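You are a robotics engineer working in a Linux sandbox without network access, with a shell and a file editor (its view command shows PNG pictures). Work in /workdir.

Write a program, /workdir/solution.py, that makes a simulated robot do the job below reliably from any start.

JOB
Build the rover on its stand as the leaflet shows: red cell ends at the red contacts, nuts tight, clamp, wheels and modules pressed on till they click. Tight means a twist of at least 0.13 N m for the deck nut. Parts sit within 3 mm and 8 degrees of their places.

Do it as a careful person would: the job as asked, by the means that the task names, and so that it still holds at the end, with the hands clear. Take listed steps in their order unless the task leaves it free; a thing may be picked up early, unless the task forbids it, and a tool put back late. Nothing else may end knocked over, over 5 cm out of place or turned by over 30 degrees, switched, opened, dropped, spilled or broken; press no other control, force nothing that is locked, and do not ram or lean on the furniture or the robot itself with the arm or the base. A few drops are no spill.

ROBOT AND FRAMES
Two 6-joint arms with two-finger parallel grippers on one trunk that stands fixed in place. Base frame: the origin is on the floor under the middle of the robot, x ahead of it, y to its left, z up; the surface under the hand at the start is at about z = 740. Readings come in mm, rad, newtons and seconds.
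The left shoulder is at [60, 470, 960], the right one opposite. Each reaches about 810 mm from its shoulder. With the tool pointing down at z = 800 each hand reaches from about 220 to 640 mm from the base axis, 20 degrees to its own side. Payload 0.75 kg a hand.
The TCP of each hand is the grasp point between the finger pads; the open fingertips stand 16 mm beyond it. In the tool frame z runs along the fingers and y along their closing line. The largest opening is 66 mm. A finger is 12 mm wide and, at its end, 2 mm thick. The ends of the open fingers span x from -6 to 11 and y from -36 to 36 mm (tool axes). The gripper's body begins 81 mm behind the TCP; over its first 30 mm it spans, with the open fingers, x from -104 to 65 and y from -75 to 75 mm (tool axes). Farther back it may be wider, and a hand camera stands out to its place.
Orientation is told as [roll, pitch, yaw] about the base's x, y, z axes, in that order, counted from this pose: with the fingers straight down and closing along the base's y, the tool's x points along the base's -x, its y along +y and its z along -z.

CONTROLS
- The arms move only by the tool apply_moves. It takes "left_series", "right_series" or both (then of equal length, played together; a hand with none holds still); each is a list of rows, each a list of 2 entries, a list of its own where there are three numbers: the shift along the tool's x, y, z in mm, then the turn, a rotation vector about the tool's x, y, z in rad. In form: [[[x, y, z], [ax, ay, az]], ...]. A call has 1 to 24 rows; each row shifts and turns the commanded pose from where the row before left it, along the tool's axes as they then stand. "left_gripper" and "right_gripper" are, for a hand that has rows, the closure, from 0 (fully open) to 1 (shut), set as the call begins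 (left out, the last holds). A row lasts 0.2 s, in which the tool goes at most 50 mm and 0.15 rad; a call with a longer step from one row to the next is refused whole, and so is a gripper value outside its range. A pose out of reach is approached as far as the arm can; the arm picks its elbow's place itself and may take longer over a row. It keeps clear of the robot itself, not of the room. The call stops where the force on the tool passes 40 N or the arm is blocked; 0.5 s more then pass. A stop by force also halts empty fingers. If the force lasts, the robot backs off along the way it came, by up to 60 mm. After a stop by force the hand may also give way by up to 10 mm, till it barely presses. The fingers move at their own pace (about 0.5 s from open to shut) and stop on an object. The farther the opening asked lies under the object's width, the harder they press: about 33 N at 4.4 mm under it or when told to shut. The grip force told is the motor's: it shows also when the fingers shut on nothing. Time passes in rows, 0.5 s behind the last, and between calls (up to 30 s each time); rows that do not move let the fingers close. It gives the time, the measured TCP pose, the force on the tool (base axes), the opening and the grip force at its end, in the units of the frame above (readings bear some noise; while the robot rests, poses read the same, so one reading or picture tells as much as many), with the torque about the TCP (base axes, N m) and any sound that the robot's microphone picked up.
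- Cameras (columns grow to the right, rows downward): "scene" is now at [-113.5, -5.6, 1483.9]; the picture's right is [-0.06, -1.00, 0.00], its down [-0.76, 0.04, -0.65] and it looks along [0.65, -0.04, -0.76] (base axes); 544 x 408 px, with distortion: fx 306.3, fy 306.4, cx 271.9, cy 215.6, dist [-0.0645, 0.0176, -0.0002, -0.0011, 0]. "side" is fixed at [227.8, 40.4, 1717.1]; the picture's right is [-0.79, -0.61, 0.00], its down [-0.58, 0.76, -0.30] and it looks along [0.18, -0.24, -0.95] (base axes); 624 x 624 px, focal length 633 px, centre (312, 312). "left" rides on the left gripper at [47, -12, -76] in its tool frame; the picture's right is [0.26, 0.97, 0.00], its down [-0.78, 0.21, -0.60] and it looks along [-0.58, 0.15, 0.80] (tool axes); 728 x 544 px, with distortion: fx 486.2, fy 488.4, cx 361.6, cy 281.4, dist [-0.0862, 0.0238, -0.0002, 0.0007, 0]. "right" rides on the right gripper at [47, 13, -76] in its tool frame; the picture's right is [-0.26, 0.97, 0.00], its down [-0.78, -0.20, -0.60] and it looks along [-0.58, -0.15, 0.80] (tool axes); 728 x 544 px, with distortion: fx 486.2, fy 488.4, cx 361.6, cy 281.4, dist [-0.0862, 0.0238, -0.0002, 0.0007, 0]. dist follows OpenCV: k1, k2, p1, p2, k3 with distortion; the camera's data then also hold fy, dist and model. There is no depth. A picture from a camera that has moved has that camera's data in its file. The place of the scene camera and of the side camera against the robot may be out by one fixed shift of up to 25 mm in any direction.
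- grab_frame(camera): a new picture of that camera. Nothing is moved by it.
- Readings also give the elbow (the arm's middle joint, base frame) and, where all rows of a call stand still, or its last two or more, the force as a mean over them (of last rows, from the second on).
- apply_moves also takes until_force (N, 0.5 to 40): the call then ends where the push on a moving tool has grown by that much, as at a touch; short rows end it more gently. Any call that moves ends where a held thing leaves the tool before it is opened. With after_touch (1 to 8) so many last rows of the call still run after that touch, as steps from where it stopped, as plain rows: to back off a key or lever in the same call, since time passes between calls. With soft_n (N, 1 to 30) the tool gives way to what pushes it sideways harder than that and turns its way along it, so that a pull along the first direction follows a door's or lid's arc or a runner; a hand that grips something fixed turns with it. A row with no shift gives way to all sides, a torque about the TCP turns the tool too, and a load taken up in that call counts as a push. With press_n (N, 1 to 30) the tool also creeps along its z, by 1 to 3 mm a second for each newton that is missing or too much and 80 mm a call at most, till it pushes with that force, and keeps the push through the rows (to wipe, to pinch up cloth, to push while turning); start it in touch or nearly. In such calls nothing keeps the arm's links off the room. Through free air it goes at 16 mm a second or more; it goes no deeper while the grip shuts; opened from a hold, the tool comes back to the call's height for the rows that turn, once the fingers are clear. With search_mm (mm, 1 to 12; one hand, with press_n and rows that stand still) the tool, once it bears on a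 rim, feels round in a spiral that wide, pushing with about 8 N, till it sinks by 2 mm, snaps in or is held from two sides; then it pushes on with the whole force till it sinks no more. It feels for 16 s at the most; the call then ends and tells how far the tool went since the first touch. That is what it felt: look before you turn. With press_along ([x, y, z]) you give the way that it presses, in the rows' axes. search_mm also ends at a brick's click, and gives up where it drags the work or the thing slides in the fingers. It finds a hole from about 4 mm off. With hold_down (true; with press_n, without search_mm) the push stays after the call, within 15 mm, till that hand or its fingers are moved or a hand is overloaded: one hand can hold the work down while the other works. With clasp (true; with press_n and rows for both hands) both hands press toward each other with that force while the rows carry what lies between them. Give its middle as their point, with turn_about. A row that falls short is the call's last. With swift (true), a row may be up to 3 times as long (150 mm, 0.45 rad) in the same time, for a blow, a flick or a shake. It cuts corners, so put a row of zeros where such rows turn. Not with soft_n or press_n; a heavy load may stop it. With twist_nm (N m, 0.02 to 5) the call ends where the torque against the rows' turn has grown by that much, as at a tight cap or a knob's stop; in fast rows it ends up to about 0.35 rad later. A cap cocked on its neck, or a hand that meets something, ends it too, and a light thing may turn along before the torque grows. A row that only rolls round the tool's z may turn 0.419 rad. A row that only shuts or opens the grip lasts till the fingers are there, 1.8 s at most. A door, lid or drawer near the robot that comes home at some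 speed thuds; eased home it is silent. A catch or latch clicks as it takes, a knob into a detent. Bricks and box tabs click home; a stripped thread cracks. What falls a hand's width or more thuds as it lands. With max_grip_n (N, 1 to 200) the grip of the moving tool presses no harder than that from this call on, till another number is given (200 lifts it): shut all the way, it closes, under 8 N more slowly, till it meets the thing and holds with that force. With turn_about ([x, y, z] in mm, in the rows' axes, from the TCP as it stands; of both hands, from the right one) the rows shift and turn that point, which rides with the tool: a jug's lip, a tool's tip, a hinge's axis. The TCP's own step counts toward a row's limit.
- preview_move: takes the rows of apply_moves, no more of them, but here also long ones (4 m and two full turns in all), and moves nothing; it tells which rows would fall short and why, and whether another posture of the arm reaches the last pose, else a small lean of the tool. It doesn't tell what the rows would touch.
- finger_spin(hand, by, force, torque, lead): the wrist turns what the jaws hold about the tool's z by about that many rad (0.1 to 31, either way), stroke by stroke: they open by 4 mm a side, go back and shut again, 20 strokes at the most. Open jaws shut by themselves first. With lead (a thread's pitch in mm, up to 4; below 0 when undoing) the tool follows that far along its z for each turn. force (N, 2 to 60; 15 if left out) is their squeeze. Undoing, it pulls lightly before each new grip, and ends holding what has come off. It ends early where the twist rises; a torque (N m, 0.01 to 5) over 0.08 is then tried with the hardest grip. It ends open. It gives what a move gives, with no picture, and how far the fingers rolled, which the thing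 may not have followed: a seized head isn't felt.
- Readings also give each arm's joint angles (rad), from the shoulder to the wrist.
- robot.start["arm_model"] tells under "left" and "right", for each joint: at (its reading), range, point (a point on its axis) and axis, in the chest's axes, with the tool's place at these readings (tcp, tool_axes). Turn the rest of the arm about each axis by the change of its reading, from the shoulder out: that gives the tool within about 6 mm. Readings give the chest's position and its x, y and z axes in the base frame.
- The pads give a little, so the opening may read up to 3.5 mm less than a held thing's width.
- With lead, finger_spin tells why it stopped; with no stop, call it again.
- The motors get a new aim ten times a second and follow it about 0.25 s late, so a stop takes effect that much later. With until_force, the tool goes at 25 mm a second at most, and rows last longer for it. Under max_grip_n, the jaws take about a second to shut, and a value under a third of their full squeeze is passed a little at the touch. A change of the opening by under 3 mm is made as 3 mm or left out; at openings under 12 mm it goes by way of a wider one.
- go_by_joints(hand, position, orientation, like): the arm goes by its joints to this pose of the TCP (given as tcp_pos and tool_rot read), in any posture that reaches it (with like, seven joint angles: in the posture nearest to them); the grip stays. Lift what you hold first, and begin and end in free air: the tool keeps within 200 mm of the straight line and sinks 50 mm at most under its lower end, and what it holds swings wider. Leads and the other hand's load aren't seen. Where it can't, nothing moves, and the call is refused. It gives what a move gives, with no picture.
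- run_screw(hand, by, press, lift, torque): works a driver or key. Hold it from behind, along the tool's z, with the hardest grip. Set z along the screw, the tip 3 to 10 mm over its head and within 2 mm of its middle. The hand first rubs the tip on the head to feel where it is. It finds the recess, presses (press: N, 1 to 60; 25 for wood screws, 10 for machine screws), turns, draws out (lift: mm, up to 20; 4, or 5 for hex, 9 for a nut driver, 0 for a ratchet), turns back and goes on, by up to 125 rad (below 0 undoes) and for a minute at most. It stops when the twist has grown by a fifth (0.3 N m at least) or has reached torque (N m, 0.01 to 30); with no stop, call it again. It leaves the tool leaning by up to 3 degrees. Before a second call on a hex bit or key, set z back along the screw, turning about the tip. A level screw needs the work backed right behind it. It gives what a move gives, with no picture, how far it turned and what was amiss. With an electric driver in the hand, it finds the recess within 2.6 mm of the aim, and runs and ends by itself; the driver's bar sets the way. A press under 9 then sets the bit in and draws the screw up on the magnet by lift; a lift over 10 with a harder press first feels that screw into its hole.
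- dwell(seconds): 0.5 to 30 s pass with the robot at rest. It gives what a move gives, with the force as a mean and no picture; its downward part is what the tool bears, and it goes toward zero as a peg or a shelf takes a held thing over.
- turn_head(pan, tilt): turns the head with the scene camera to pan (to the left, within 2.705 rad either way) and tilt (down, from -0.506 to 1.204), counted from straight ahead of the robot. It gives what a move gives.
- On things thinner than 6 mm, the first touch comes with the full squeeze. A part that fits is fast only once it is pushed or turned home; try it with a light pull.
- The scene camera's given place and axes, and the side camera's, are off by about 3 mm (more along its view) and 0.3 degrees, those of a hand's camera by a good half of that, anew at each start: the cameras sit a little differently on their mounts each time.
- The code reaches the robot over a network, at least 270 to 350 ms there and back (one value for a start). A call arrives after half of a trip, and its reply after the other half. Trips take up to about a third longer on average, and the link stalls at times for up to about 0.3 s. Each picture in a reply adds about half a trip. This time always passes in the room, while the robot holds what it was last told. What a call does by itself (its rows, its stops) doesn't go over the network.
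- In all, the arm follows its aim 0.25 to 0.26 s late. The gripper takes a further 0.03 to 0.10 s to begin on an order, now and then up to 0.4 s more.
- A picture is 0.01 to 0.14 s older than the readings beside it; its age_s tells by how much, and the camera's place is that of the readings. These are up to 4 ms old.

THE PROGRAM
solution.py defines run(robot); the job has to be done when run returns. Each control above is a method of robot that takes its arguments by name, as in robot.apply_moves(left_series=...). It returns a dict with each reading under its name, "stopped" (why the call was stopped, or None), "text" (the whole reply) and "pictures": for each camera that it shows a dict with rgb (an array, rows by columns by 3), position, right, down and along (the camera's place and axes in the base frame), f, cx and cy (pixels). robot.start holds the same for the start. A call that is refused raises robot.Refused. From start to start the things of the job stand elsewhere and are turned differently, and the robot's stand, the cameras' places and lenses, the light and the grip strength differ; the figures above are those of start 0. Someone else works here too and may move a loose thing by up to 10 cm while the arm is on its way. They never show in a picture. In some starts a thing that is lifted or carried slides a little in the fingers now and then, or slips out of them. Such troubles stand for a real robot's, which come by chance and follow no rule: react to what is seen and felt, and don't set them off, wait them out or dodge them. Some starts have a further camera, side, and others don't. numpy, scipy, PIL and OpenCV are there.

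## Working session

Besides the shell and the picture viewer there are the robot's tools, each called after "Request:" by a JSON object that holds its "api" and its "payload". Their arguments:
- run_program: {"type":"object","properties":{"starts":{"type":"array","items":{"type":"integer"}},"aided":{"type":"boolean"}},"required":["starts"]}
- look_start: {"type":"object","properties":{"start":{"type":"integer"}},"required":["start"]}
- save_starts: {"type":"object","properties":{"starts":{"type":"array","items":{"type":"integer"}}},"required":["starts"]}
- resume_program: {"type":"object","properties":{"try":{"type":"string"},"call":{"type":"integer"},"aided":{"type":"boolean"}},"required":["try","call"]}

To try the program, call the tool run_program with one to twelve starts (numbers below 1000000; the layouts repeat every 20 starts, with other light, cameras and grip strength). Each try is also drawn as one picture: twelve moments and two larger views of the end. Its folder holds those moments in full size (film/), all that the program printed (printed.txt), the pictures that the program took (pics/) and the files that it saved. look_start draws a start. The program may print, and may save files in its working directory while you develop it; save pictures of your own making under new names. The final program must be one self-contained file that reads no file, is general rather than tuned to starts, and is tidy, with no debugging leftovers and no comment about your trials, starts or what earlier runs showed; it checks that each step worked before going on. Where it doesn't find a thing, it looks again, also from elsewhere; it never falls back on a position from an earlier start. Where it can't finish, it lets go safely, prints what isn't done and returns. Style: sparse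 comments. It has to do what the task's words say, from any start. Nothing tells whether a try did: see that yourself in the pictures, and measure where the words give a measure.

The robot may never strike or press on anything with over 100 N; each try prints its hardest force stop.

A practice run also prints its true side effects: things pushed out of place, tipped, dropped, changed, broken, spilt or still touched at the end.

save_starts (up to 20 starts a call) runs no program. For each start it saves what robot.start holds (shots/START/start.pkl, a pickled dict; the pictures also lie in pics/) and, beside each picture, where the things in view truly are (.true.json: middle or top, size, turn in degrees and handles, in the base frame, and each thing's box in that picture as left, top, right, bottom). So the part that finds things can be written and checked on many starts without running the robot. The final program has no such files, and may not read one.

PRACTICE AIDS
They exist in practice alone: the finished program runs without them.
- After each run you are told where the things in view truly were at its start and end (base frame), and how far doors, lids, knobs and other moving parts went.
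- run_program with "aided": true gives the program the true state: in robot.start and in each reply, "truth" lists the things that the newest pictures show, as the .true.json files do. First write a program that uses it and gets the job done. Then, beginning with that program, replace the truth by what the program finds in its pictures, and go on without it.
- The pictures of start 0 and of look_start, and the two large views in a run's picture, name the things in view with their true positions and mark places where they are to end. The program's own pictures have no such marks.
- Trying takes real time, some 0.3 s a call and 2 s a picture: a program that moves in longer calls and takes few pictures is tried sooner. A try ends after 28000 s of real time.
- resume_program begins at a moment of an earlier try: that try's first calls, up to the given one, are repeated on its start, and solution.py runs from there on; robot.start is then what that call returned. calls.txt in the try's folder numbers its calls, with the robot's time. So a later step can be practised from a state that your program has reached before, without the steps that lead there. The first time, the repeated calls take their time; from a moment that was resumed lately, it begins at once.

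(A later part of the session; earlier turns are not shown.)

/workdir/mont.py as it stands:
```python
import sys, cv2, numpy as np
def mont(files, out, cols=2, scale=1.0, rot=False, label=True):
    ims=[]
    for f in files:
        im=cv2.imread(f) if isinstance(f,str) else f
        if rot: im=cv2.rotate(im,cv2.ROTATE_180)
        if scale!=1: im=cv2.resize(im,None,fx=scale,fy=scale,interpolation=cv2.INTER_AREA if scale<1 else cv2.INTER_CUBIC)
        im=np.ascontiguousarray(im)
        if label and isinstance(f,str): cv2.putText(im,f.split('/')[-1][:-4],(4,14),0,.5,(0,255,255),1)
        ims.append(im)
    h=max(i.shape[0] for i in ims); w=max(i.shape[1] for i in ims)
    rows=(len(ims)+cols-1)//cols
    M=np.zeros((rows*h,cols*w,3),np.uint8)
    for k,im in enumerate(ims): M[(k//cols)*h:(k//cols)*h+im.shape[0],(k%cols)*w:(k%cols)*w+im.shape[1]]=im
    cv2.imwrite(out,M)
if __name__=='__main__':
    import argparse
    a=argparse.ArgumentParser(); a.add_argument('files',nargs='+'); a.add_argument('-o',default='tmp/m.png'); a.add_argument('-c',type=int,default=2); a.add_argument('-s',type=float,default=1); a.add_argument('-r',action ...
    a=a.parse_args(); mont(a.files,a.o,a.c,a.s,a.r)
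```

View /workdir/tmp/m.png

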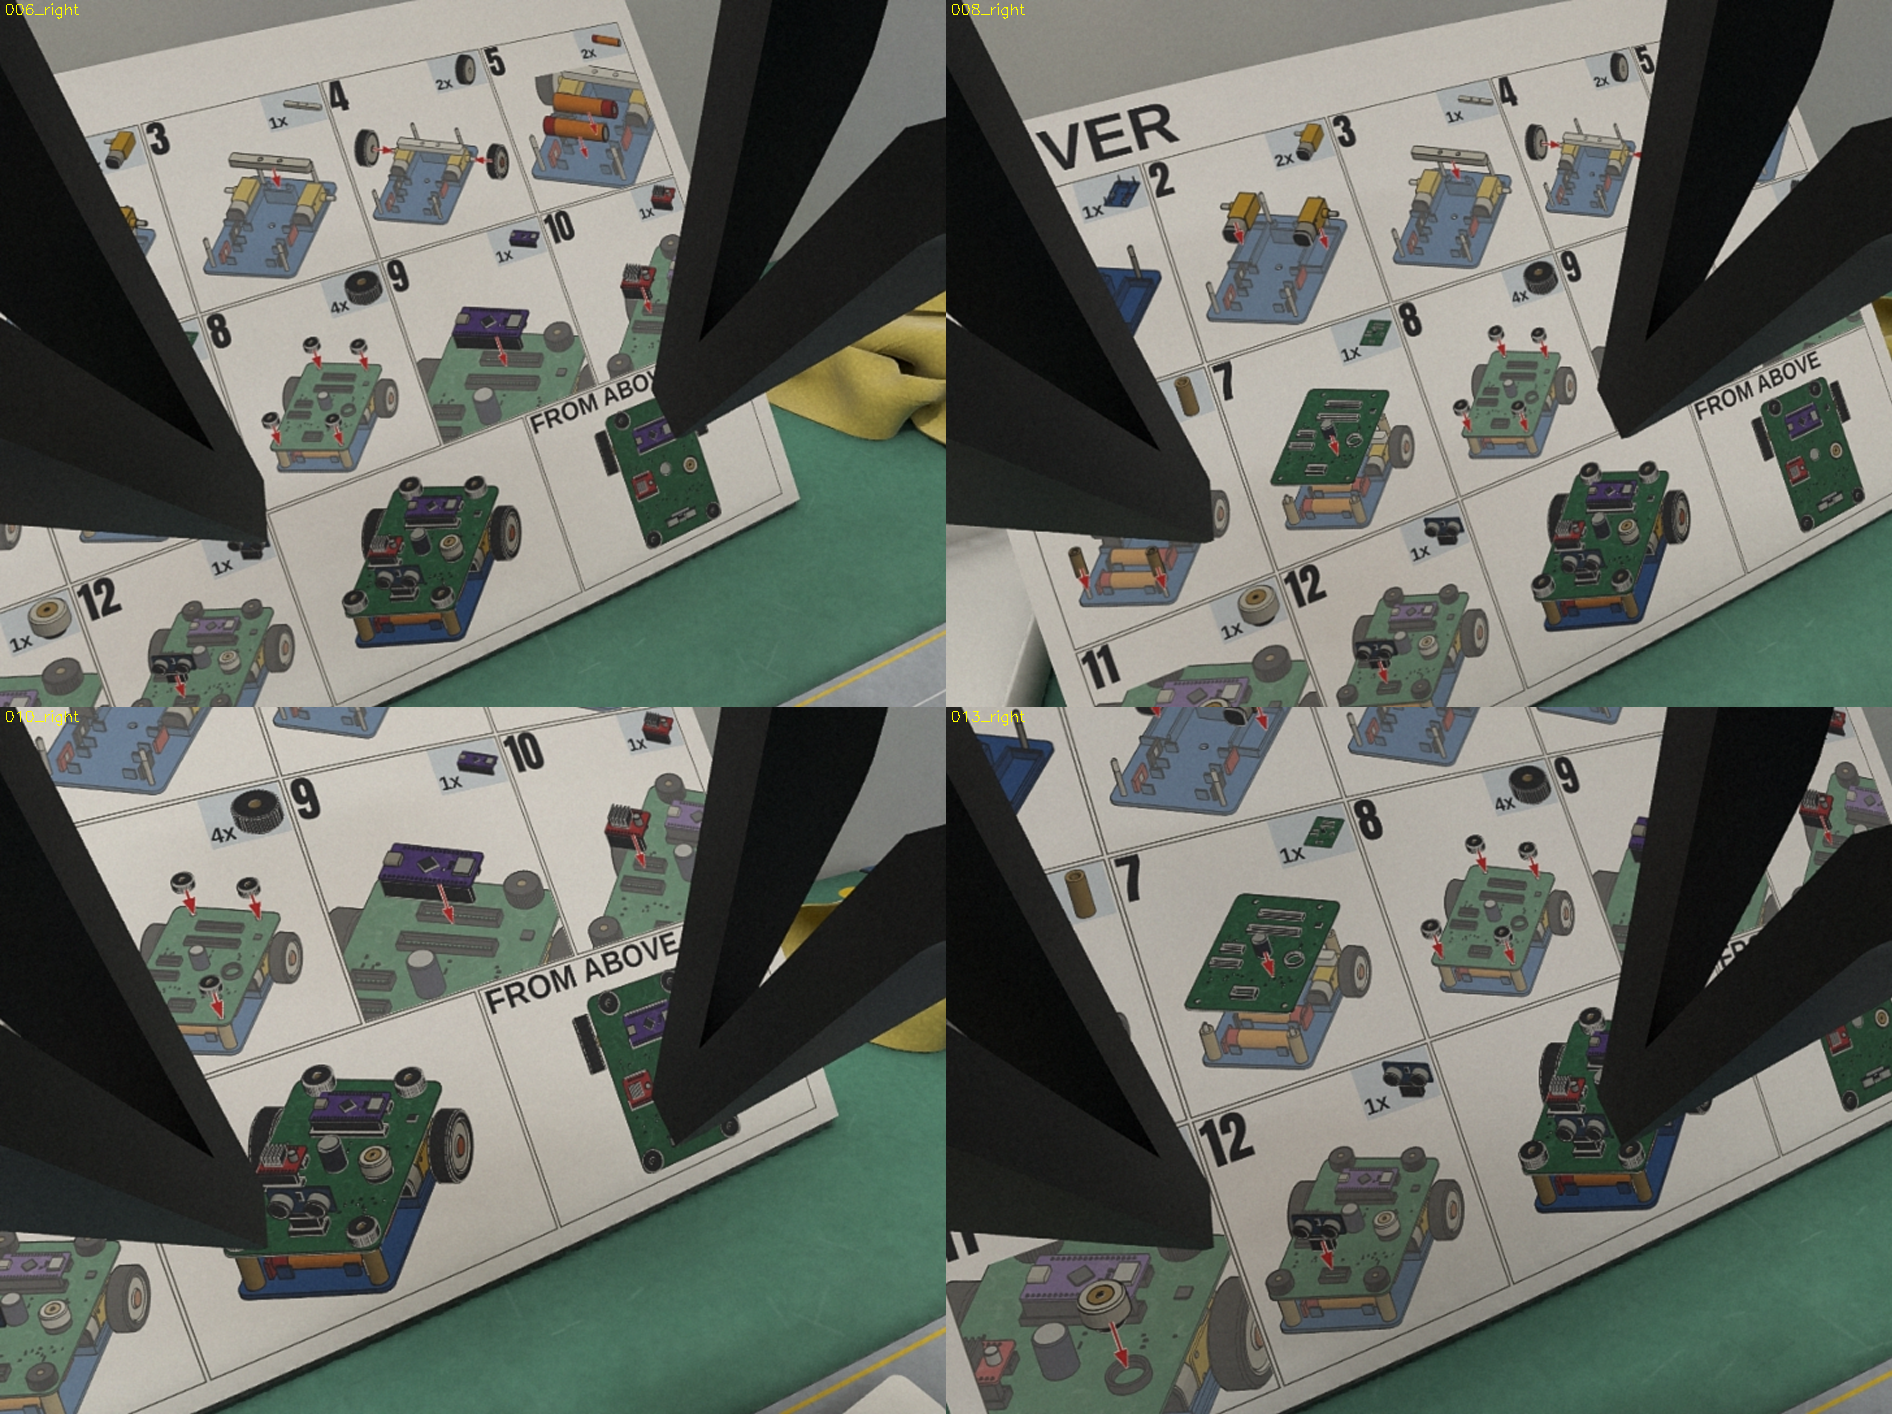

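View /workdir/tmp/m2.png

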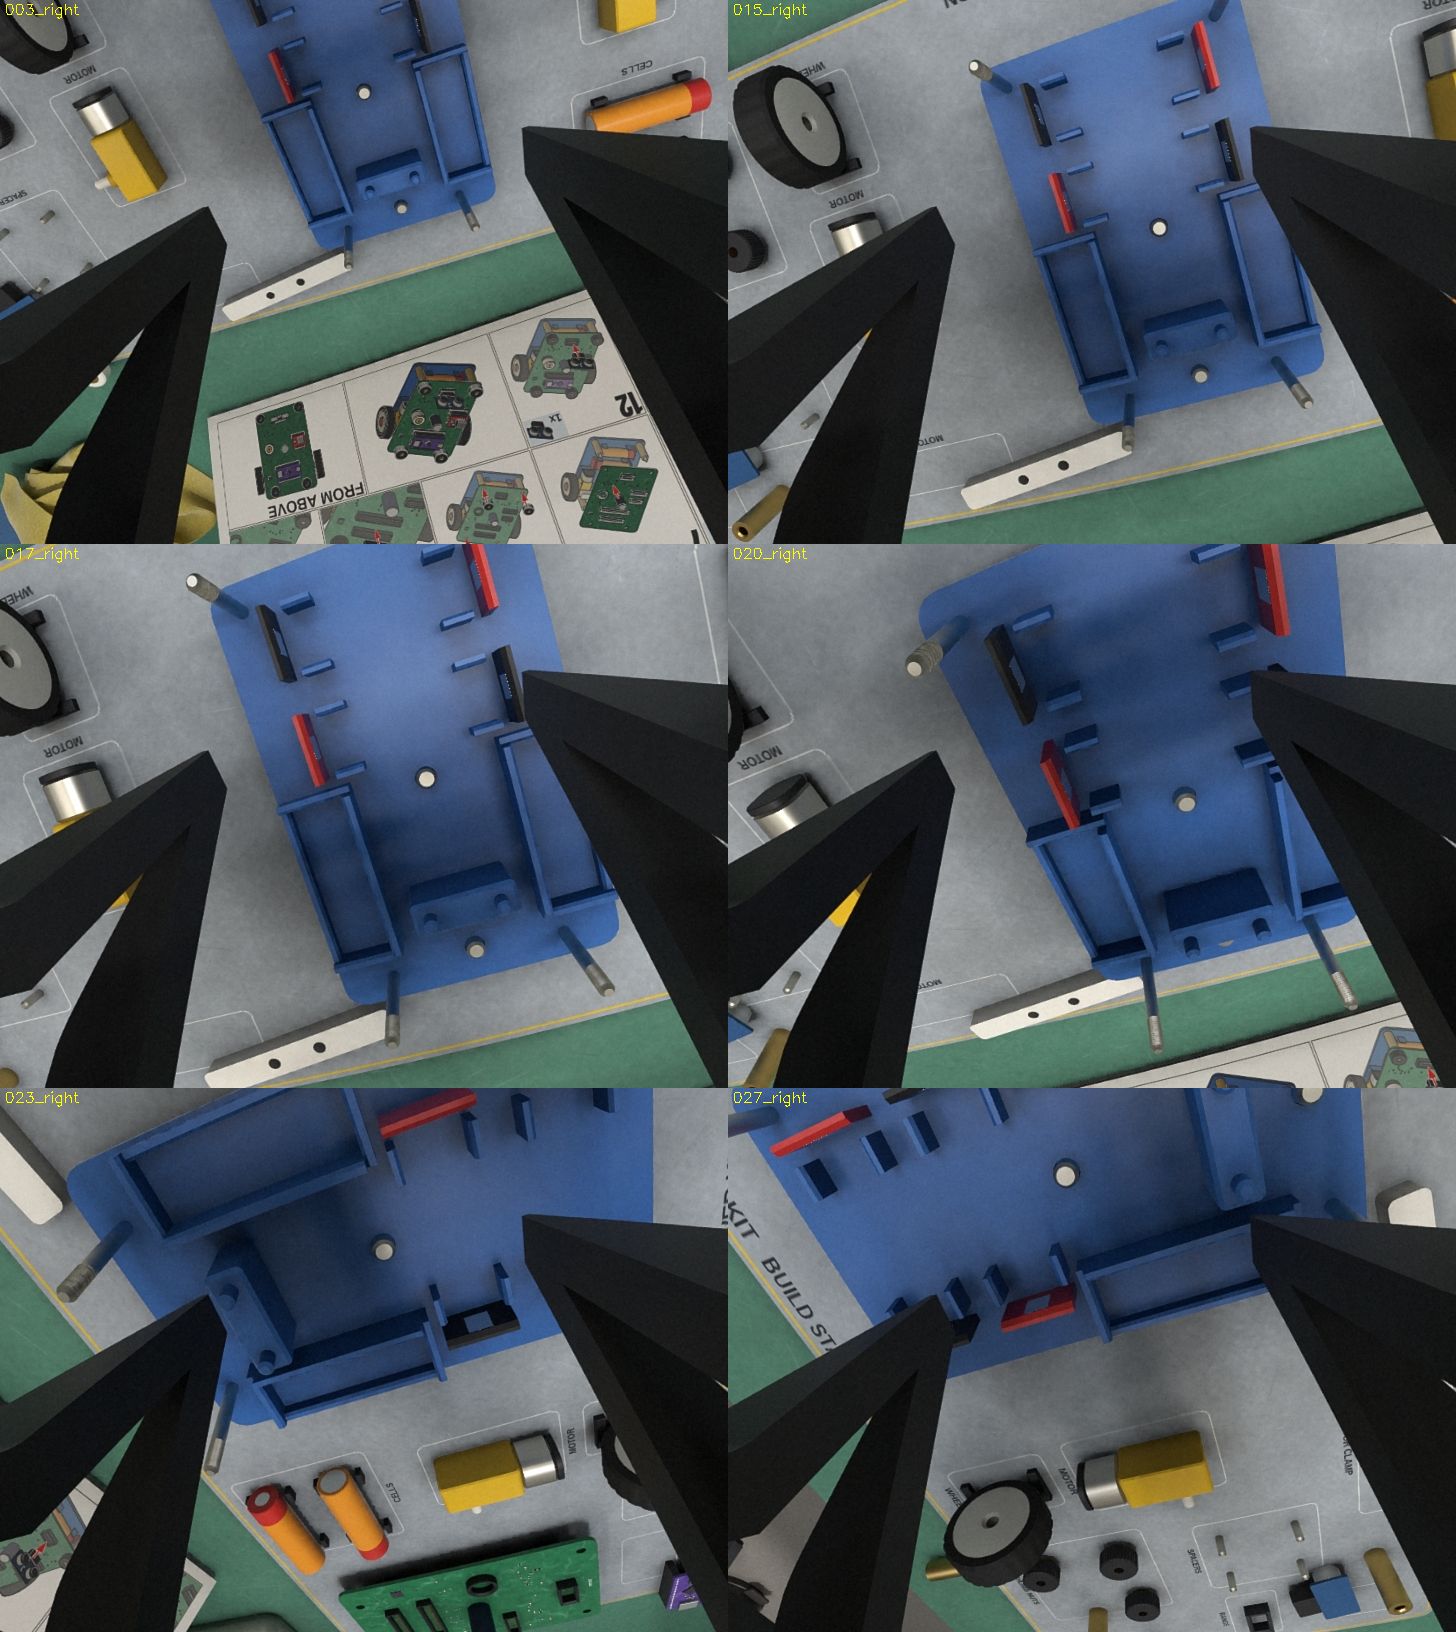

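View /workdir/tmp/m3.png

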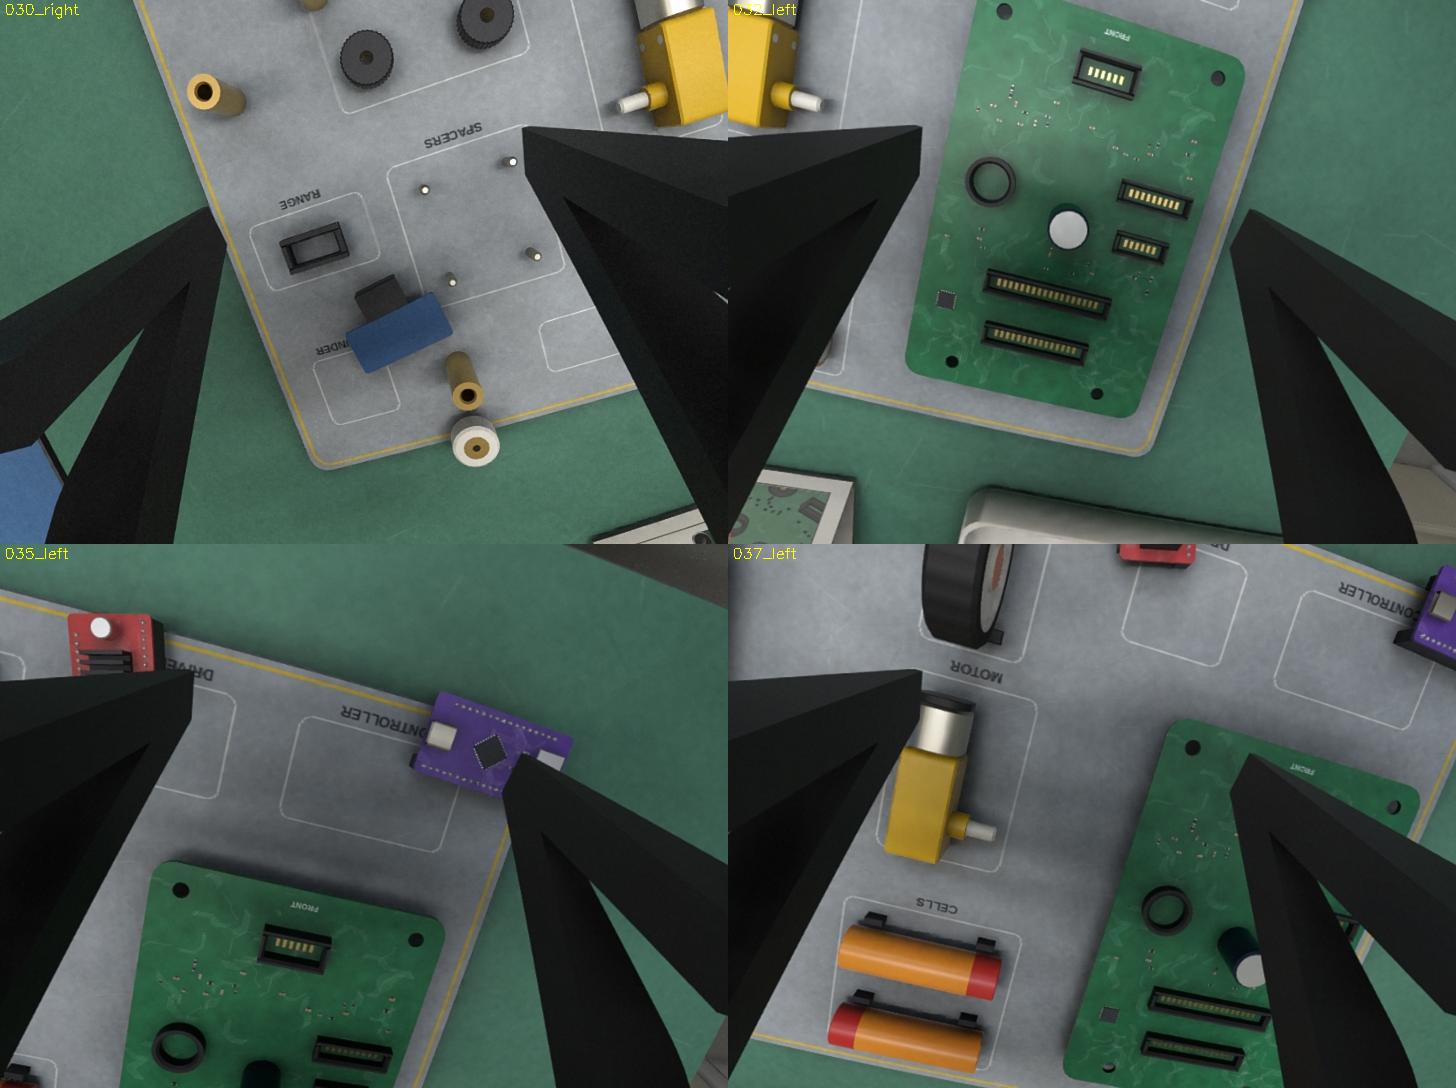

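```bash
cd /workdir
python3 -c "
import pickle,json,glob
for s in range(20):
    T=json.load(open(f'shots/{s}/pics/000_side.true.json'))['things']
    d=[t for t in T if t['name']=='rover deck'][0]
    o=[d['centre'][0]-3,d['centre'][1]-275]
    print(s,'mat',o,d['yaw'],d['centre'][2],'|',' '.join(f\"{t['name'].split()[-1][:2]}({t['centre'][0]-o[0]:.0f},{t['centre'][1]-o[1]:.0f},{t['centre'][2]-748:.0f}{',T%d'%t['tilt'] if t['tilt'] else ''}{',y%d'%t['yaw'] if 'clamp' in t['name'] or t['tilt'] else ''})\" for t in T if t['name'] in ('deck nut','deck spacer','motor clamp')))
print()
for s in range(20):
    T=json.load(open(f'shots/{s}/pics/000_side.true.json'))['things']
    d=[t for t in T if t['name']=='rover deck'][0]
    o=[d['centre'][0]-3,d['centre'][1]-275]
    print(s,' '.join(f\"{t['name'].split()[-1][:2]}({t['centre'][0]-o[0]:.0f},{t['centre'][1]-o[1]:.0f},y{t['yaw']:.0f})\" for t in T if t['name'] in ('gear motor','rover cell','rover wheel')))
"; which gcc cc g++; python3 --version; pip list 2>/dev/null | head -40
```

```text
0 mat [480.0, -140.0] -90.0 772.0 | sp(75,-261,17) sp(-73,-322,17) sp(-174,-201,-2,T90,y-88) sp(-102,-273,17) cl(90,-92,5,y98) nu(-68,-210,6) nu(-68,-260,6) nu(-116,-210,6) nu(-143,-327,6)
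1 mat [430.0, -40.0] -90.0 772.0 | sp(72,-256,17) sp(-117,-333,17) sp(22,-242,17) sp(-24,-402,9) cl(63,-127,5,y75) nu(-68,-210,6) nu(-80,-358,2,T41,y-33) nu(-116,-210,6) nu(-116,-260,6)
2 mat [530.0, -90.0] -90.0 772.0 | sp(98,-260,17) sp(-150,-306,17) sp(-152,-264,17) sp(-102,-305,17) cl(67,-105,5,y178) nu(18,-218,6) nu(-63,-284,6) nu(-116,-210,6) nu(-116,-260,6)
3 mat [430.0, 60.0] -90.0 772.0 | sp(93,-236,17) sp(-56,-348,17) sp(-10,-215,17) sp(-32,-382,9) cl(111,-43,5,y85) nu(-68,-210,6) nu(-38,-281,6) nu(-116,-210,6) nu(-116,-260,6)
4 mat [480.0, -140.0] -90.0 772.0 | sp(95,-271,17) sp(30,-405,9) sp(19,-187,17) sp(-53,-333,17) cl(80,-165,5,y-90) nu(-68,-210,6) nu(-51,-416,-2) nu(-116,-210,6) nu(-145,-335,6)
5 mat [480.0, -40.0] -90.0 772.0 | sp(-131,-242,17) sp(-9,-342,17) sp(-72,-244,17) sp(-125,-379,9) cl(80,-165,5,y-90) nu(-15,-232,6) nu(-30,-293,6) nu(-116,-210,6) nu(-138,-328,6)
6 mat [530.0, -90.0] -90.0 772.0 | sp(63,-277,17) sp(-36,-268,17) sp(-10,-215,17) sp(-65,-414,9) cl(1,-88,5,y-10) nu(-68,-210,6) nu(-68,-260,6) nu(-139,-204,6) nu(-129,-272,6)
7 mat [430.0, -40.0] -90.0 772.0 | sp(96,-262,17) sp(-41,-338,17) sp(-16,-228,17) sp(-87,-344,17) cl(91,-129,5,y-107) nu(-50,-238,6) nu(-50,-302,6) nu(-138,-207,6) nu(-116,-260,6)
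8 mat [480.0, -140.0] -90.0 772.0 | sp(78,-267,17) sp(-7,-358,9) sp(-10,-215,17) sp(-45,-331,17) cl(82,-150,5,y76) nu(-57,-214,6) nu(-68,-260,6) nu(-116,-210,6) nu(-144,-311,6)
9 mat [430.0, -140.0] -90.0 772.0 | sp(105,-212,17) sp(-9,-396,9) sp(67,-216,17) sp(-32,-360,9) cl(86,-141,5,y-49) nu(-92,-249,6) nu(-37,-268,6) nu(-153,-193,6) nu(-140,-269,6)
10 mat [580.0, 10.0] -90.0 772.0 | sp(87,-261,17) sp(24,-358,9) sp(-125,-193,17) sp(-60,-322,17) cl(53,-115,5,y-132) nu(-66,-199,6) nu(-55,-275,6) nu(-108,-243,6) nu(-131,-338,6)
11 mat [430.0, 10.0] -90.0 772.0 | sp(69,-214,17) sp(31,-409,9) sp(86,-275,17) sp(4,-264,17) cl(64,-141,5,y127) nu(-68,-210,6) nu(-117,-389,-2) nu(-150,-213,6) nu(-135,-320,6)
12 mat [480.0, -90.0] -90.0 772.0 | sp(63,-195,17) sp(-46,-370,9) sp(-154,-230,17) sp(27,-334,17) cl(-50,-85,5,y-6) nu(-68,-210,6) nu(-68,-260,6) nu(-116,-210,6) nu(-116,-297,6)
13 mat [530.0, -40.0] -90.0 772.0 | sp(46,-183,17) sp(27,-409,9) sp(-59,-244,17) sp(-128,-294,17) cl(80,-165,5,y-90) nu(-68,-210,6) nu(-24,-320,6) nu(-141,-194,6) nu(-144,-329,6)
14 mat [480.0, 60.0] -90.0 772.0 | sp(32,-215,17) sp(-93,-301,17) sp(76,-262,17) sp(-49,-411,9) cl(57,-125,5,y110) nu(-68,-210,6) nu(-55,-328,6) nu(-150,-212,6) nu(-116,-260,6)
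15 mat [430.0, -40.0] -90.0 772.0 | sp(80,-271,17) sp(-131,-314,17) sp(10,-199,17) sp(28,-311,17) cl(102,-165,5,y99) nu(-68,-210,6) nu(-34,-253,6) nu(-125,-182,6) nu(-127,-273,6)
16 mat [480.0, 10.0] -90.0 772.0 | sp(22,-240,17) sp(55,-255,17) sp(91,-277,17) sp(-11,-399,9) cl(80,-165,5,y-90) nu(-68,-210,6) nu(-66,-292,6) nu(-118,-196,6) nu(-131,-277,6)
17 mat [480.0, -140.0] -90.0 772.0 | sp(66,-274,17) sp(-105,-334,17) sp(24,-234,17) sp(-52,-402,9) cl(68,-130,5,y17) nu(-68,-210,6) nu(-35,-264,6) nu(-139,-210,6) nu(-147,-300,6)
18 mat [580.0, 10.0] -90.0 772.0 | sp(-31,-214,17) sp(-71,-313,17) sp(4,-190,17) sp(-47,-375,-2,T90,y-179) cl(89,-132,5,y103) nu(-68,-210,6) nu(-68,-260,6) nu(-116,-210,6) nu(-116,-260,6)
19 mat [480.0, -40.0] -90.0 772.0 | sp(83,-305,17) sp(-61,-357,9) sp(95,-257,17) sp(-1,-403,9) cl(50,-140,5,y-70) nu(-45,-208,6) nu(-10,-357,2,T43,y-12) nu(-105,-207,6) nu(-100,-359,0,T20,y78)

0 mo(-34,149,y167) ce(46,150,y9) mo(-34,-149,y13) ce(86,150,y-171) wh(-108,142,y77) wh(-108,-142,y104)
1 mo(-34,149,y167) ce(46,150,y10) mo(-34,-149,y13) ce(86,150,y-170) wh(-108,142,y75) wh(-108,-142,y106)
2 mo(-34,149,y167) ce(46,150,y3) mo(-34,-149,y13) ce(86,150,y-177) wh(-108,142,y84) wh(-108,-142,y96)
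3 mo(-34,149,y167) ce(46,150,y9) mo(-34,-149,y13) ce(86,150,y-171) wh(-108,142,y73) wh(-108,-142,y109)
4 mo(-34,149,y167) ce(46,150,y7) mo(-34,-149,y13) ce(86,150,y-173) wh(-108,142,y71) wh(-108,-142,y111)
5 mo(-34,149,y167) ce(46,150,y24) mo(-34,-149,y12) ce(86,150,y-156) wh(-108,142,y84) wh(-108,-142,y97)
6 mo(-34,149,y167) ce(46,150,y11) mo(-34,-149,y13) ce(86,150,y-169) wh(-108,142,y76) wh(-108,-142,y105)
7 mo(-34,149,y167) ce(46,150,y-2) mo(-34,-149,y13) ce(86,150,y178) wh(-108,142,y74) wh(-108,-142,y106)
8 mo(-34,149,y167) ce(46,150,y8) mo(-34,-149,y13) ce(86,150,y-172) wh(-108,142,y72) wh(-108,-142,y109)
9 mo(-34,149,y167) ce(46,150,y13) mo(-34,-149,y13) ce(86,150,y-167) wh(-108,142,y69) wh(-108,-142,y114)
10 mo(-34,149,y167) ce(46,150,y9) mo(-34,-149,y13) ce(86,150,y-171) wh(-108,142,y77) wh(-108,-142,y104)
11 mo(-34,149,y167) ce(46,150,y8) mo(-34,-149,y13) ce(86,150,y-172) wh(-108,142,y69) wh(-108,-142,y113)
12 mo(-34,149,y167) ce(46,150,y18) mo(-34,-149,y12) ce(86,150,y-162) wh(-108,142,y81) wh(-108,-142,y100)
13 mo(-34,149,y167) ce(46,150,y19) mo(-34,-149,y12) ce(86,150,y-161) wh(-108,142,y81) wh(-108,-142,y100)
14 mo(-34,149,y167) ce(46,150,y8) mo(-34,-149,y13) ce(86,150,y-172) wh(-108,142,y74) wh(-108,-142,y107)
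15 mo(-34,149,y167) ce(46,150,y0) mo(-34,-149,y13) ce(86,150,y180) wh(-108,142,y71) wh(-108,-142,y109)
16 mo(-34,149,y167) ce(46,150,y5) mo(-34,-149,y13) ce(86,150,y-175) wh(-108,142,y66) wh(-108,-142,y116)
17 mo(-34,149,y167) ce(46,150,y7) mo(-34,-149,y13) ce(86,150,y-173) wh(-108,142,y74) wh(-108,-142,y108)
18 mo(-34,149,y167) ce(46,150,y13) mo(-34,-149,y13) ce(86,150,y-167) wh(-108,142,y78) wh(-108,-142,y103)
19 mo(-34,149,y167) ce(46,150,y9) mo(-34,-149,y13) ce(86,150,y-171) wh(-108,142,y67) wh(-108,-142,y116)
Python 3.13.15which: no gcc in (/usr/local/sbin:/usr/local/bin:/usr/sbin:/usr/bin:/sbin:/bin)
which: no cc in (/usr/local/sbin:/usr/local/bin:/usr/sbin:/usr/bin:/sbin:/bin)
which: no g++ in (/usr/local/sbin:/usr/local/bin:/usr/sbin:/usr/bin:/sbin:/bin)
```

```bash
cd /workdir; python3 -c "
import pickle,json,glob,numpy as np
for s in range(20):
    st=pickle.load(open(f'shots/{s}/start.pkl','rb'))
    m=st['arm_model']; P=np.array(m['right']['point'])
    T=json.load(open(f'shots/{s}/pics/000_side.true.json'))['things']
    d=[t for t in T if t['name']=='rover deck'][0]
    o=np.array([d['centre'][0]-3,d['centre'][1]-275])
    print(s,m['left']['point'][1],m['right']['point'][1],np.linalg.norm(P[3]-P[1]).round(1),np.linalg.norm(P[5]-P[3]).round(1),np.linalg.norm(P[5]-m['right']['tcp']).round(1),o,
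    'R',[int(np.linalg.norm(o+q-[60,-470])) for q in ([-90,-45],[-90,45],[50,-45],[50,45])],'L',[int(np.linalg.norm(o+q-[60,470])) for q in ([-90,-45],[-90,45],[50,-45],[50,45])], st['pictures']['scene']['position'], st['pictures']['right']['f'],st['pictures']['right']['dist'][:2])
"
```

```text
0 [60.0, 470.0, 0.0] [60.0, -470.0, 0.0] 305.8 300.0 199.7 [ 480. -140.] R [436, 499, 549, 601] L [733, 654, 806, 734] [-113.5   -5.6 1483.9] 486.2 [-0.0862  0.0238]
1 [60.0, 470.0, 0.0] [60.0, -470.0, 0.0] 305.9 300.0 199.7 [430. -40.] R [476, 551, 569, 634] L [621, 542, 696, 626] [-137.2    6.5 1460.5] 486.2 [-0.0862  0.0238]
2 [60.0, 470.0, 0.0] [60.0, -470.0, 0.0] 305.8 300.0 199.7 [530. -90.] R [506, 570, 618, 671] L [714, 640, 797, 731] [-107.3  -28.4 1499.3] 486.2 [-0.0862  0.0238]
3 [60.0, 470.0, 0.0] [60.0, -470.0, 0.0] 305.8 300.0 199.7 [430.  60.] R [560, 639, 641, 712] L [534, 460, 619, 556] [-132.9   10.4 1464.2] 486.2 [-0.0862  0.0238]
4 [60.0, 470.0, 0.0] [60.0, -470.0, 0.0] 305.8 300.0 199.8 [ 480. -140.] R [436, 499, 549, 601] L [733, 654, 806, 734] [-125.9  -16.4 1471.3] 486.2 [-0.0862  0.0238]
5 [60.0, 470.0, 0.0] [60.0, -470.0, 0.0] 305.8 300.0 199.7 [480. -40.] R [507, 578, 607, 668] L [645, 570, 727, 661] [-114.4  -29.1 1488.4] 486.2 [-0.0862  0.0238]
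6 [60.0, 470.0, 0.0] [60.0, -470.0, 0.0] 305.9 300.0 199.7 [530. -90.] R [506, 570, 618, 671] L [714, 640, 797, 731] [-113.7   -6.9 1483.6] 486.2 [-0.0862  0.0238]
7 [60.0, 470.0, 0.0] [60.0, -470.0, 0.0] 305.8 299.9 199.7 [430. -40.] R [476, 551, 569, 634] L [621, 542, 696, 626] [-111.   -11.1 1487.8] 486.2 [-0.0862  0.0238]
8 [60.0, 470.0, 0.0] [60.0, -470.0, 0.0] 305.9 299.9 199.7 [ 480. -140.] R [436, 499, 549, 601] L [733, 654, 806, 734] [-109.7  -29.9 1496.1] 486.2 [-0.0862  0.0238]
9 [60.0, 470.0, 0.0] [60.0, -470.0, 0.0] 305.8 300.0 199.7 [ 430. -140.] R [399, 468, 507, 563] L [712, 630, 778, 704] [-112.8  -23.1 1488.2] 486.2 [-0.0862  0.0238]
10 [60.0, 470.0, 0.0] [60.0, -470.0, 0.0] 305.9 300.0 199.8 [580.  10.] R [611, 678, 717, 774] L [663, 597, 761, 705] [-126.5    9.7 1469.7] 486.2 [-0.0862  0.0238]
11 [60.0, 470.0, 0.0] [60.0, -470.0, 0.0] 305.9 300.1 199.7 [430.  10.] R [517, 595, 604, 672] L [577, 500, 656, 590] [-125.8   -9.1 1470.3] 486.2 [-0.0862  0.0238]
12 [60.0, 470.0, 0.0] [60.0, -470.0, 0.0] 305.8 300.0 199.7 [480. -90.] R [470, 538, 577, 633] L [689, 611, 766, 697] [-1.2710e+02 -5.0000e-01  1.4687e+03] 486.2 [-0.0862  0.0238]
13 [60.0, 470.0, 0.0] [60.0, -470.0, 0.0] 305.9 300.1 199.7 [530. -40.] R [540, 608, 647, 704] L [672, 600, 760, 697] [-116.4   -3.6 1479.9] 486.2 [-0.0862  0.0238]
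14 [60.0, 470.0, 0.0] [60.0, -470.0, 0.0] 305.8 300.0 199.7 [480.  60.] R [586, 662, 675, 742] L [562, 492, 654, 595] [-127.4   16.9 1470. ] 486.2 [-0.0862  0.0238]
15 [60.0, 470.0, 0.0] [60.0, -470.0, 0.0] 305.9 300.0 199.7 [430. -40.] R [476, 551, 569, 634] L [621, 542, 696, 626] [-109.1  -16.7 1491.7] 486.2 [-0.0862  0.0238]
16 [60.0, 470.0, 0.0] [60.0, -470.0, 0.0] 305.8 300.0 199.8 [480.  10.] R [546, 620, 640, 704] L [603, 530, 689, 626] [-120.4    8.5 1475.7] 486.2 [-0.0862  0.0238]
17 [60.0, 470.0, 0.0] [60.0, -470.0, 0.0] 305.9 300.1 199.7 [ 480. -140.] R [436, 499, 549, 601] L [733, 654, 806, 734] [-138.3  -28.1 1463.7] 486.2 [-0.0862  0.0238]
18 [60.0, 470.0, 0.0] [60.0, -470.0, 0.0] 305.8 300.0 199.7 [580.  10.] R [611, 678, 717, 774] L [663, 597, 761, 705] [-102.8  -12.7 1501.8] 486.2 [-0.0862  0.0238]
19 [60.0, 470.0, 0.0] [60.0, -470.0, 0.0] 305.9 300.0 199.7 [480. -40.] R [507, 578, 607, 668] L [645, 570, 727, 661] [-133.6  -19.9 1465.2] 486.2 [-0.0862  0.0238]
```

```bash
cd /workdir; mkdir -p exp; cat > exp/base.py <<'EOF'
import time, pickle, os, sys
import numpy as np
from scipy.spatial.transform import Rotation as Rot
R0 = np.diag([-1., 1., -1.])
def rpy(r, p, y): return Rot.from_euler('xyz', [r, p, y]).as_matrix() @ R0
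def Rz(a): c, s = np.cos(a), np.sin(a); return np.array([[c, -s, 0], [s, c, 0], [0, 0, 1.]])
def Ry(a): c, s = np.cos(a), np.sin(a); return np.array([[c, 0, s], [0, 1., 0], [-s, 0, c]])
def Rx(a): c, s = np.cos(a), np.sin(a); return np.array([[1., 0, 0], [0, c, -s], [0, s, c]])
SH = {'left': np.array([60., 470, 960]), 'right': np.array([60., -470, 960])}
SG = {'left': np.array([-1., 1, 1, -1, 1, -1]), 'right': np.ones(6)}
def getq(r, h): return np.array(r[h + '_joint angles'])[[0, 1, 3, 4, 5, 6]] * SG[h]
def fk(h, q):
    A = Rz(q[0]); B = A @ Ry(q[1] + q[2]); R = B @ Rz(q[3]) @ Ry(q[4]) @ Rz(q[5])
    return SH[h] + A @ Ry(q[1]) @ [60, 0, 300.] + B[:, 2] * 300 + R[:, 2] * 199.7, R
def ik(h, p, R):
    w = p - R[:, 2] * 199.7 - SH[h]
    q1 = np.arctan2(w[1], w[0]); r = np.hypot(w[0], w[1]); d = np.linalg.norm(w); a = np.hypot(60, 300); o = np.arctan2(60, 300)
    c = (d * d - a * a - 9e4) / (600 * a)
    if abs(c) > 1: return None
    e = np.arccos(c)
    q2 = np.arctan2(r, w[2]) - np.arctan2(300 * np.sin(e), a + 300 * c) - o; q3 = e + o
    M = (Rz(q1) @ Ry(q2 + q3)).T @ R
    q = np.array([q1, q2, q3, np.arctan2(M[1, 2], M[0, 2]), np.arccos(M[2, 2]), np.arctan2(M[2, 1], -M[2, 0])])
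    return q if q2 < 1.2 and q[4] < 2.18 and abs(q[5]) < 3.03 else None
LOG = []
class Arm:
    def __init__(s, robot, h):
        s.robot, s.h = robot, h
        s.p = np.array(robot.start[h + '_tcp_pos']); s.R = rpy(*robot.start[h + '_tool_rot']); s.r = robot.start
    def go(s, p, R, grip=None, step=35., rstep=.12, still=0, n=1, tag='', **kw):
        p = np.array(p, float)
        if ik(s.h, p, R) is None: print('unreach', p); return None
        rv = Rot.from_matrix(s.R.T @ R).as_rotvec()
        n = int(max(n, np.ceil(np.linalg.norm(p - s.p) / step), np.ceil(np.linalg.norm(rv) / rstep)))
        rows = []; Rc = s.R
        for i in range(n):
            rows.append([list(Rc.T @ (p - s.p) / n), list(rv / n)])
            Rc = Rc @ Rot.from_rotvec(rv / n).as_matrix()
        rows += [[[0, 0, 0], [0, 0, 0]]] * still
        for i in range(0, len(rows), 24):
            a = {s.h + '_series': rows[i:i + 24]}
            if grip is not None: a[s.h + '_gripper'] = grip
            r = s.robot.apply_moves(**a, **kw)
            if r['stopped']: print('STOP', r['stopped']); break
        s.p, s.R, s.r = p, R, r
        LOG.append(dict(kind='move', h=s.h, p=p, R=R, tag=tag, r={k: v for k, v in r.items() if k not in ('pictures',)}))
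        return r
    def goq(s, q, **kw): return s.go(*fk(s.h, q), **kw)
    def pic(s, tag=''):
        r = s.robot.grab_frame(camera=s.h)
        LOG.append(dict(kind='pic', h=s.h, tag=tag, pic=r['pictures'][s.h], r={k: v for k, v in s.r.items() if k not in ('pictures',)}))
        return r
def save(): pickle.dump(LOG, open('log.pkl', 'wb'))
EOF
cat > exp/e1.py <<'EOF'
def run(robot):
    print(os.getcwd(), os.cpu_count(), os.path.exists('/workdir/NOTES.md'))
    L, R = Arm(robot, 'left'), Arm(robot, 'right')
    L.go([330, 330, 1000], rpy(0, 0, 0))
    R.go([430, -140, 900], rpy(0, 0, 0))
    q0 = ik('right', R.p, R.R)
    for j in range(6):
        st = [.004, .004, .004, .01, .006, .01][j]
        for k in list(range(1, 9)) + list(range(7, -9, -1)) + list(range(-7, 1)):
            q = q0.copy(); q[j] += k * st
            R.goq(q, tag='ramp%d' % j)
    rng = np.random.default_rng(0)
    for i in range(40):
        R.goq(q0 + rng.normal(size=6) * .08, tag='rand')
        if i % 4 == 0:
            R.go(R.p, R.R, still=5, tag='wait')
    save()
EOF
cat exp/base.py exp/e1.py > solution.py
```

```text
(no output)
```

Request:
{"api": "run_program", "payload": {"starts": [0,1,2]}}

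```text
start 0: the program ran to its end; ended at 287 s after 244 calls; force stops 0; side effects: none; picture: runs/003_start0/film.png
truly, at the start (base frame, mm): gear motor middle [446.0, 9.0, 759.0], turned 167.0 degrees; rover cell middle [526.0, 10.0, 757.0], turned 9.0 degrees; gear motor middle [446.0, -289.0, 759.0], turned 13.0 degrees; rover cell middle [566.0, 10.0, 757.0], turned -171.0 degrees; deck spacer middle [555.0, -401.0, 765.0], turned 28.0 degrees; deck spacer middle [407.0, -462.0, 765.0], turned -79.0 degrees; deck spacer middle [306.0, -341.0, 746.0], turned -88.0 degrees; deck spacer middle [378.0, -413.0, 765.0], turned 166.0 degrees; rover deck middle [483.0, 135.0, 772.0], turned -90.0 degrees; rover wheel middle [372.0, 2.0, 774.0], turned 77.0 degrees; rover wheel middle [372.0, -282.0, 774.0], turned 104.0 degrees; motor clamp middle [570.0, -232.0, 753.0], turned 98.0 degrees; deck nut middle [412.0, -350.0, 754.0], turned -90.0 degrees; deck nut middle [412.0, -400.0, 754.0], turned -90.0 degrees; deck nut middle [364.0, -350.0, 754.0], turned -90.0 degrees; deck nut middle [337.0, -467.0, 754.0], turned -151.0 degrees
truly, at the end (base frame, mm): gear motor middle [446.0, 9.0, 759.0], turned 167.0 degrees; rover cell middle [526.0, 10.0, 757.0], turned 9.0 degrees; gear motor middle [446.0, -289.0, 759.0], turned 13.0 degrees; rover cell middle [566.0, 10.0, 757.0], turned -171.0 degrees; deck spacer middle [555.0, -401.0, 765.0], turned 28.0 degrees; deck spacer middle [407.0, -462.0, 765.0], turned -79.0 degrees; deck spacer middle [306.0, -341.0, 746.0], turned -88.0 degrees; deck spacer middle [378.0, -413.0, 765.0], turned 166.0 degrees; rover deck middle [483.0, 135.0, 772.0], turned -90.0 degrees; rover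 wheel middle [372.0, 2.0, 774.0], turned 77.0 degrees; rover wheel middle [372.0, -282.0, 774.0], turned 104.0 degrees; motor clamp middle [570.0, -232.0, 753.0], turned 98.0 degrees; deck nut middle [412.0, -350.0, 754.0], turned -90.0 degrees; deck nut middle [412.0, -400.0, 754.0], turned -90.0 degrees; deck nut middle [364.0, -350.0, 754.0], turned -90.0 degrees; deck nut middle [337.0, -467.0, 754.0], turned -151.0 degrees
/workdir/runs/003_start0 2 True

start 1: the program ran to its end; ended at 294 s after 244 calls; force stops 0; side effects: none; picture: runs/003_start1/film.png
truly, at the start (base frame, mm): gear motor middle [396.0, 109.0, 759.0], turned 167.0 degrees; rover cell middle [476.0, 110.0, 757.0], turned 10.0 degrees; gear motor middle [396.0, -189.0, 759.0], turned 13.0 degrees; rover cell middle [516.0, 110.0, 757.0], turned -170.0 degrees; deck spacer middle [502.0, -296.0, 765.0], turned -16.0 degrees; deck spacer middle [313.0, -373.0, 765.0], turned -1.0 degrees; deck spacer middle [452.0, -282.0, 765.0], turned 70.0 degrees; deck spacer middle [406.0, -442.0, 757.0], turned -56.0 degrees; rover deck middle [433.0, 235.0, 772.0], turned -90.0 degrees; rover wheel middle [322.0, 102.0, 774.0], turned 75.0 degrees; rover wheel middle [322.0, -182.0, 774.0], turned 106.0 degrees; motor clamp middle [493.0, -167.0, 753.0], turned 75.0 degrees; deck nut middle [362.0, -250.0, 754.0], turned -90.0 degrees; deck nut middle [350.0, -398.0, 750.0], turned -33.0 degrees; deck nut middle [314.0, -250.0, 754.0], turned -90.0 degrees; deck nut middle [314.0, -300.0, 754.0], turned -90.0 degrees
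truly, at the end (base frame, mm): gear motor middle [396.0, 109.0, 759.0], turned 167.0 degrees; rover cell middle [476.0, 110.0, 757.0], turned 10.0 degrees; gear motor middle [396.0, -189.0, 759.0], turned 13.0 degrees; rover cell middle [516.0, 110.0, 757.0], turned -170.0 degrees; deck spacer middle [502.0, -296.0, 765.0], turned -16.0 degrees; deck spacer middle [313.0, -373.0, 765.0], turned -1.0 degrees; deck spacer middle [452.0, -282.0, 765.0], turned 70.0 degrees; deck spacer middle [406.0, -442.0, 757.0], turned -56.0 degrees; rover deck middle [433.0, 235.0, 772.0], turned -90.0 degrees; rover wheel middle [322.0, 102.0, 774.0], turned 75.0 degrees; rover wheel middle [322.0, -182.0, 774.0], turned 106.0 degrees; motor clamp middle [493.0, -167.0, 753.0], turned 75.0 degrees; deck nut middle [362.0, -250.0, 754.0], turned -90.0 degrees; deck nut middle [350.0, -398.0, 750.0], turned -33.0 degrees; deck nut middle [314.0, -250.0, 754.0], turned -90.0 degrees; deck nut middle [314.0, -300.0, 754.0], turned -90.0 degrees
/workdir/runs/003_start1 2 True

start 2: the program ran to its end; ended at 294 s after 244 calls; force stops 0; side effects: none; picture: runs/003_start2/film.png
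truly, at the start (base frame, mm): gear motor middle [496.0, 59.0, 759.0], turned 167.0 degrees; rover cell middle [576.0, 60.0, 757.0], turned 3.0 degrees; gear motor middle [496.0, -239.0, 759.0], turned 13.0 degrees; rover cell middle [616.0, 60.0, 757.0], turned -177.0 degrees; deck spacer middle [628.0, -350.0, 765.0], turned -63.0 degrees; deck spacer middle [380.0, -396.0, 765.0], turned 78.0 degrees; deck spacer middle [378.0, -354.0, 765.0], turned -105.0 degrees; deck spacer middle [428.0, -395.0, 765.0], turned 165.0 degrees; rover deck middle [533.0, 185.0, 772.0], turned -90.0 degrees; rover wheel middle [422.0, 52.0, 774.0], turned 84.0 degrees; rover wheel middle [422.0, -232.0, 774.0], turned 96.0 degrees; motor clamp middle [597.0, -195.0, 753.0], turned 178.0 degrees; deck nut middle [548.0, -308.0, 754.0], turned 12.0 degrees; deck nut middle [467.0, -374.0, 754.0], turned 101.0 degrees; deck nut middle [414.0, -300.0, 754.0], turned -90.0 degrees; deck nut middle [414.0, -350.0, 754.0], turned -90.0 degrees
truly, at the end (base frame, mm): gear motor middle [496.0, 59.0, 759.0], turned 167.0 degrees; rover cell middle [576.0, 60.0, 757.0], turned 3.0 degrees; gear motor middle [496.0, -239.0, 759.0], turned 13.0 degrees; rover cell middle [616.0, 60.0, 757.0], turned -177.0 degrees; deck spacer middle [628.0, -350.0, 765.0], turned -63.0 degrees; deck spacer middle [380.0, -396.0, 765.0], turned 78.0 degrees; deck spacer middle [378.0, -354.0, 765.0], turned -105.0 degrees; deck spacer middle [428.0, -395.0, 765.0], turned 165.0 degrees; rover deck middle [533.0, 185.0, 772.0], turned -90.0 degrees; rover wheel middle [422.0, 52.0, 774.0], turned 84.0 degrees; rover wheel middle [422.0, -232.0, 774.0], turned 96.0 degrees; motor clamp middle [597.0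, -195.0, 753.0], turned 178.0 degrees; deck nut middle [548.0, -308.0, 754.0], turned 12.0 degrees; deck nut middle [467.0, -374.0, 754.0], turned 101.0 degrees; deck nut middle [414.0, -300.0, 754.0], turned -90.0 degrees; deck nut middle [414.0, -350.0, 754.0], turned -90.0 degrees
/workdir/runs/003_start2 2 True
```

```bash
cd /workdir; ls runs runs/003*
```

```text
runs:
002_start0
003_start0
003_start1
003_start2

runs/003_start0:
calls.txt
film
film.png
log.pkl
pics
printed.txt
solution.py

runs/003_start1:
calls.txt
film
film.png
log.pkl
pics
printed.txt
solution.py

runs/003_start2:
calls.txt
film
film.png
log.pkl
pics
printed.txt
solution.py
```

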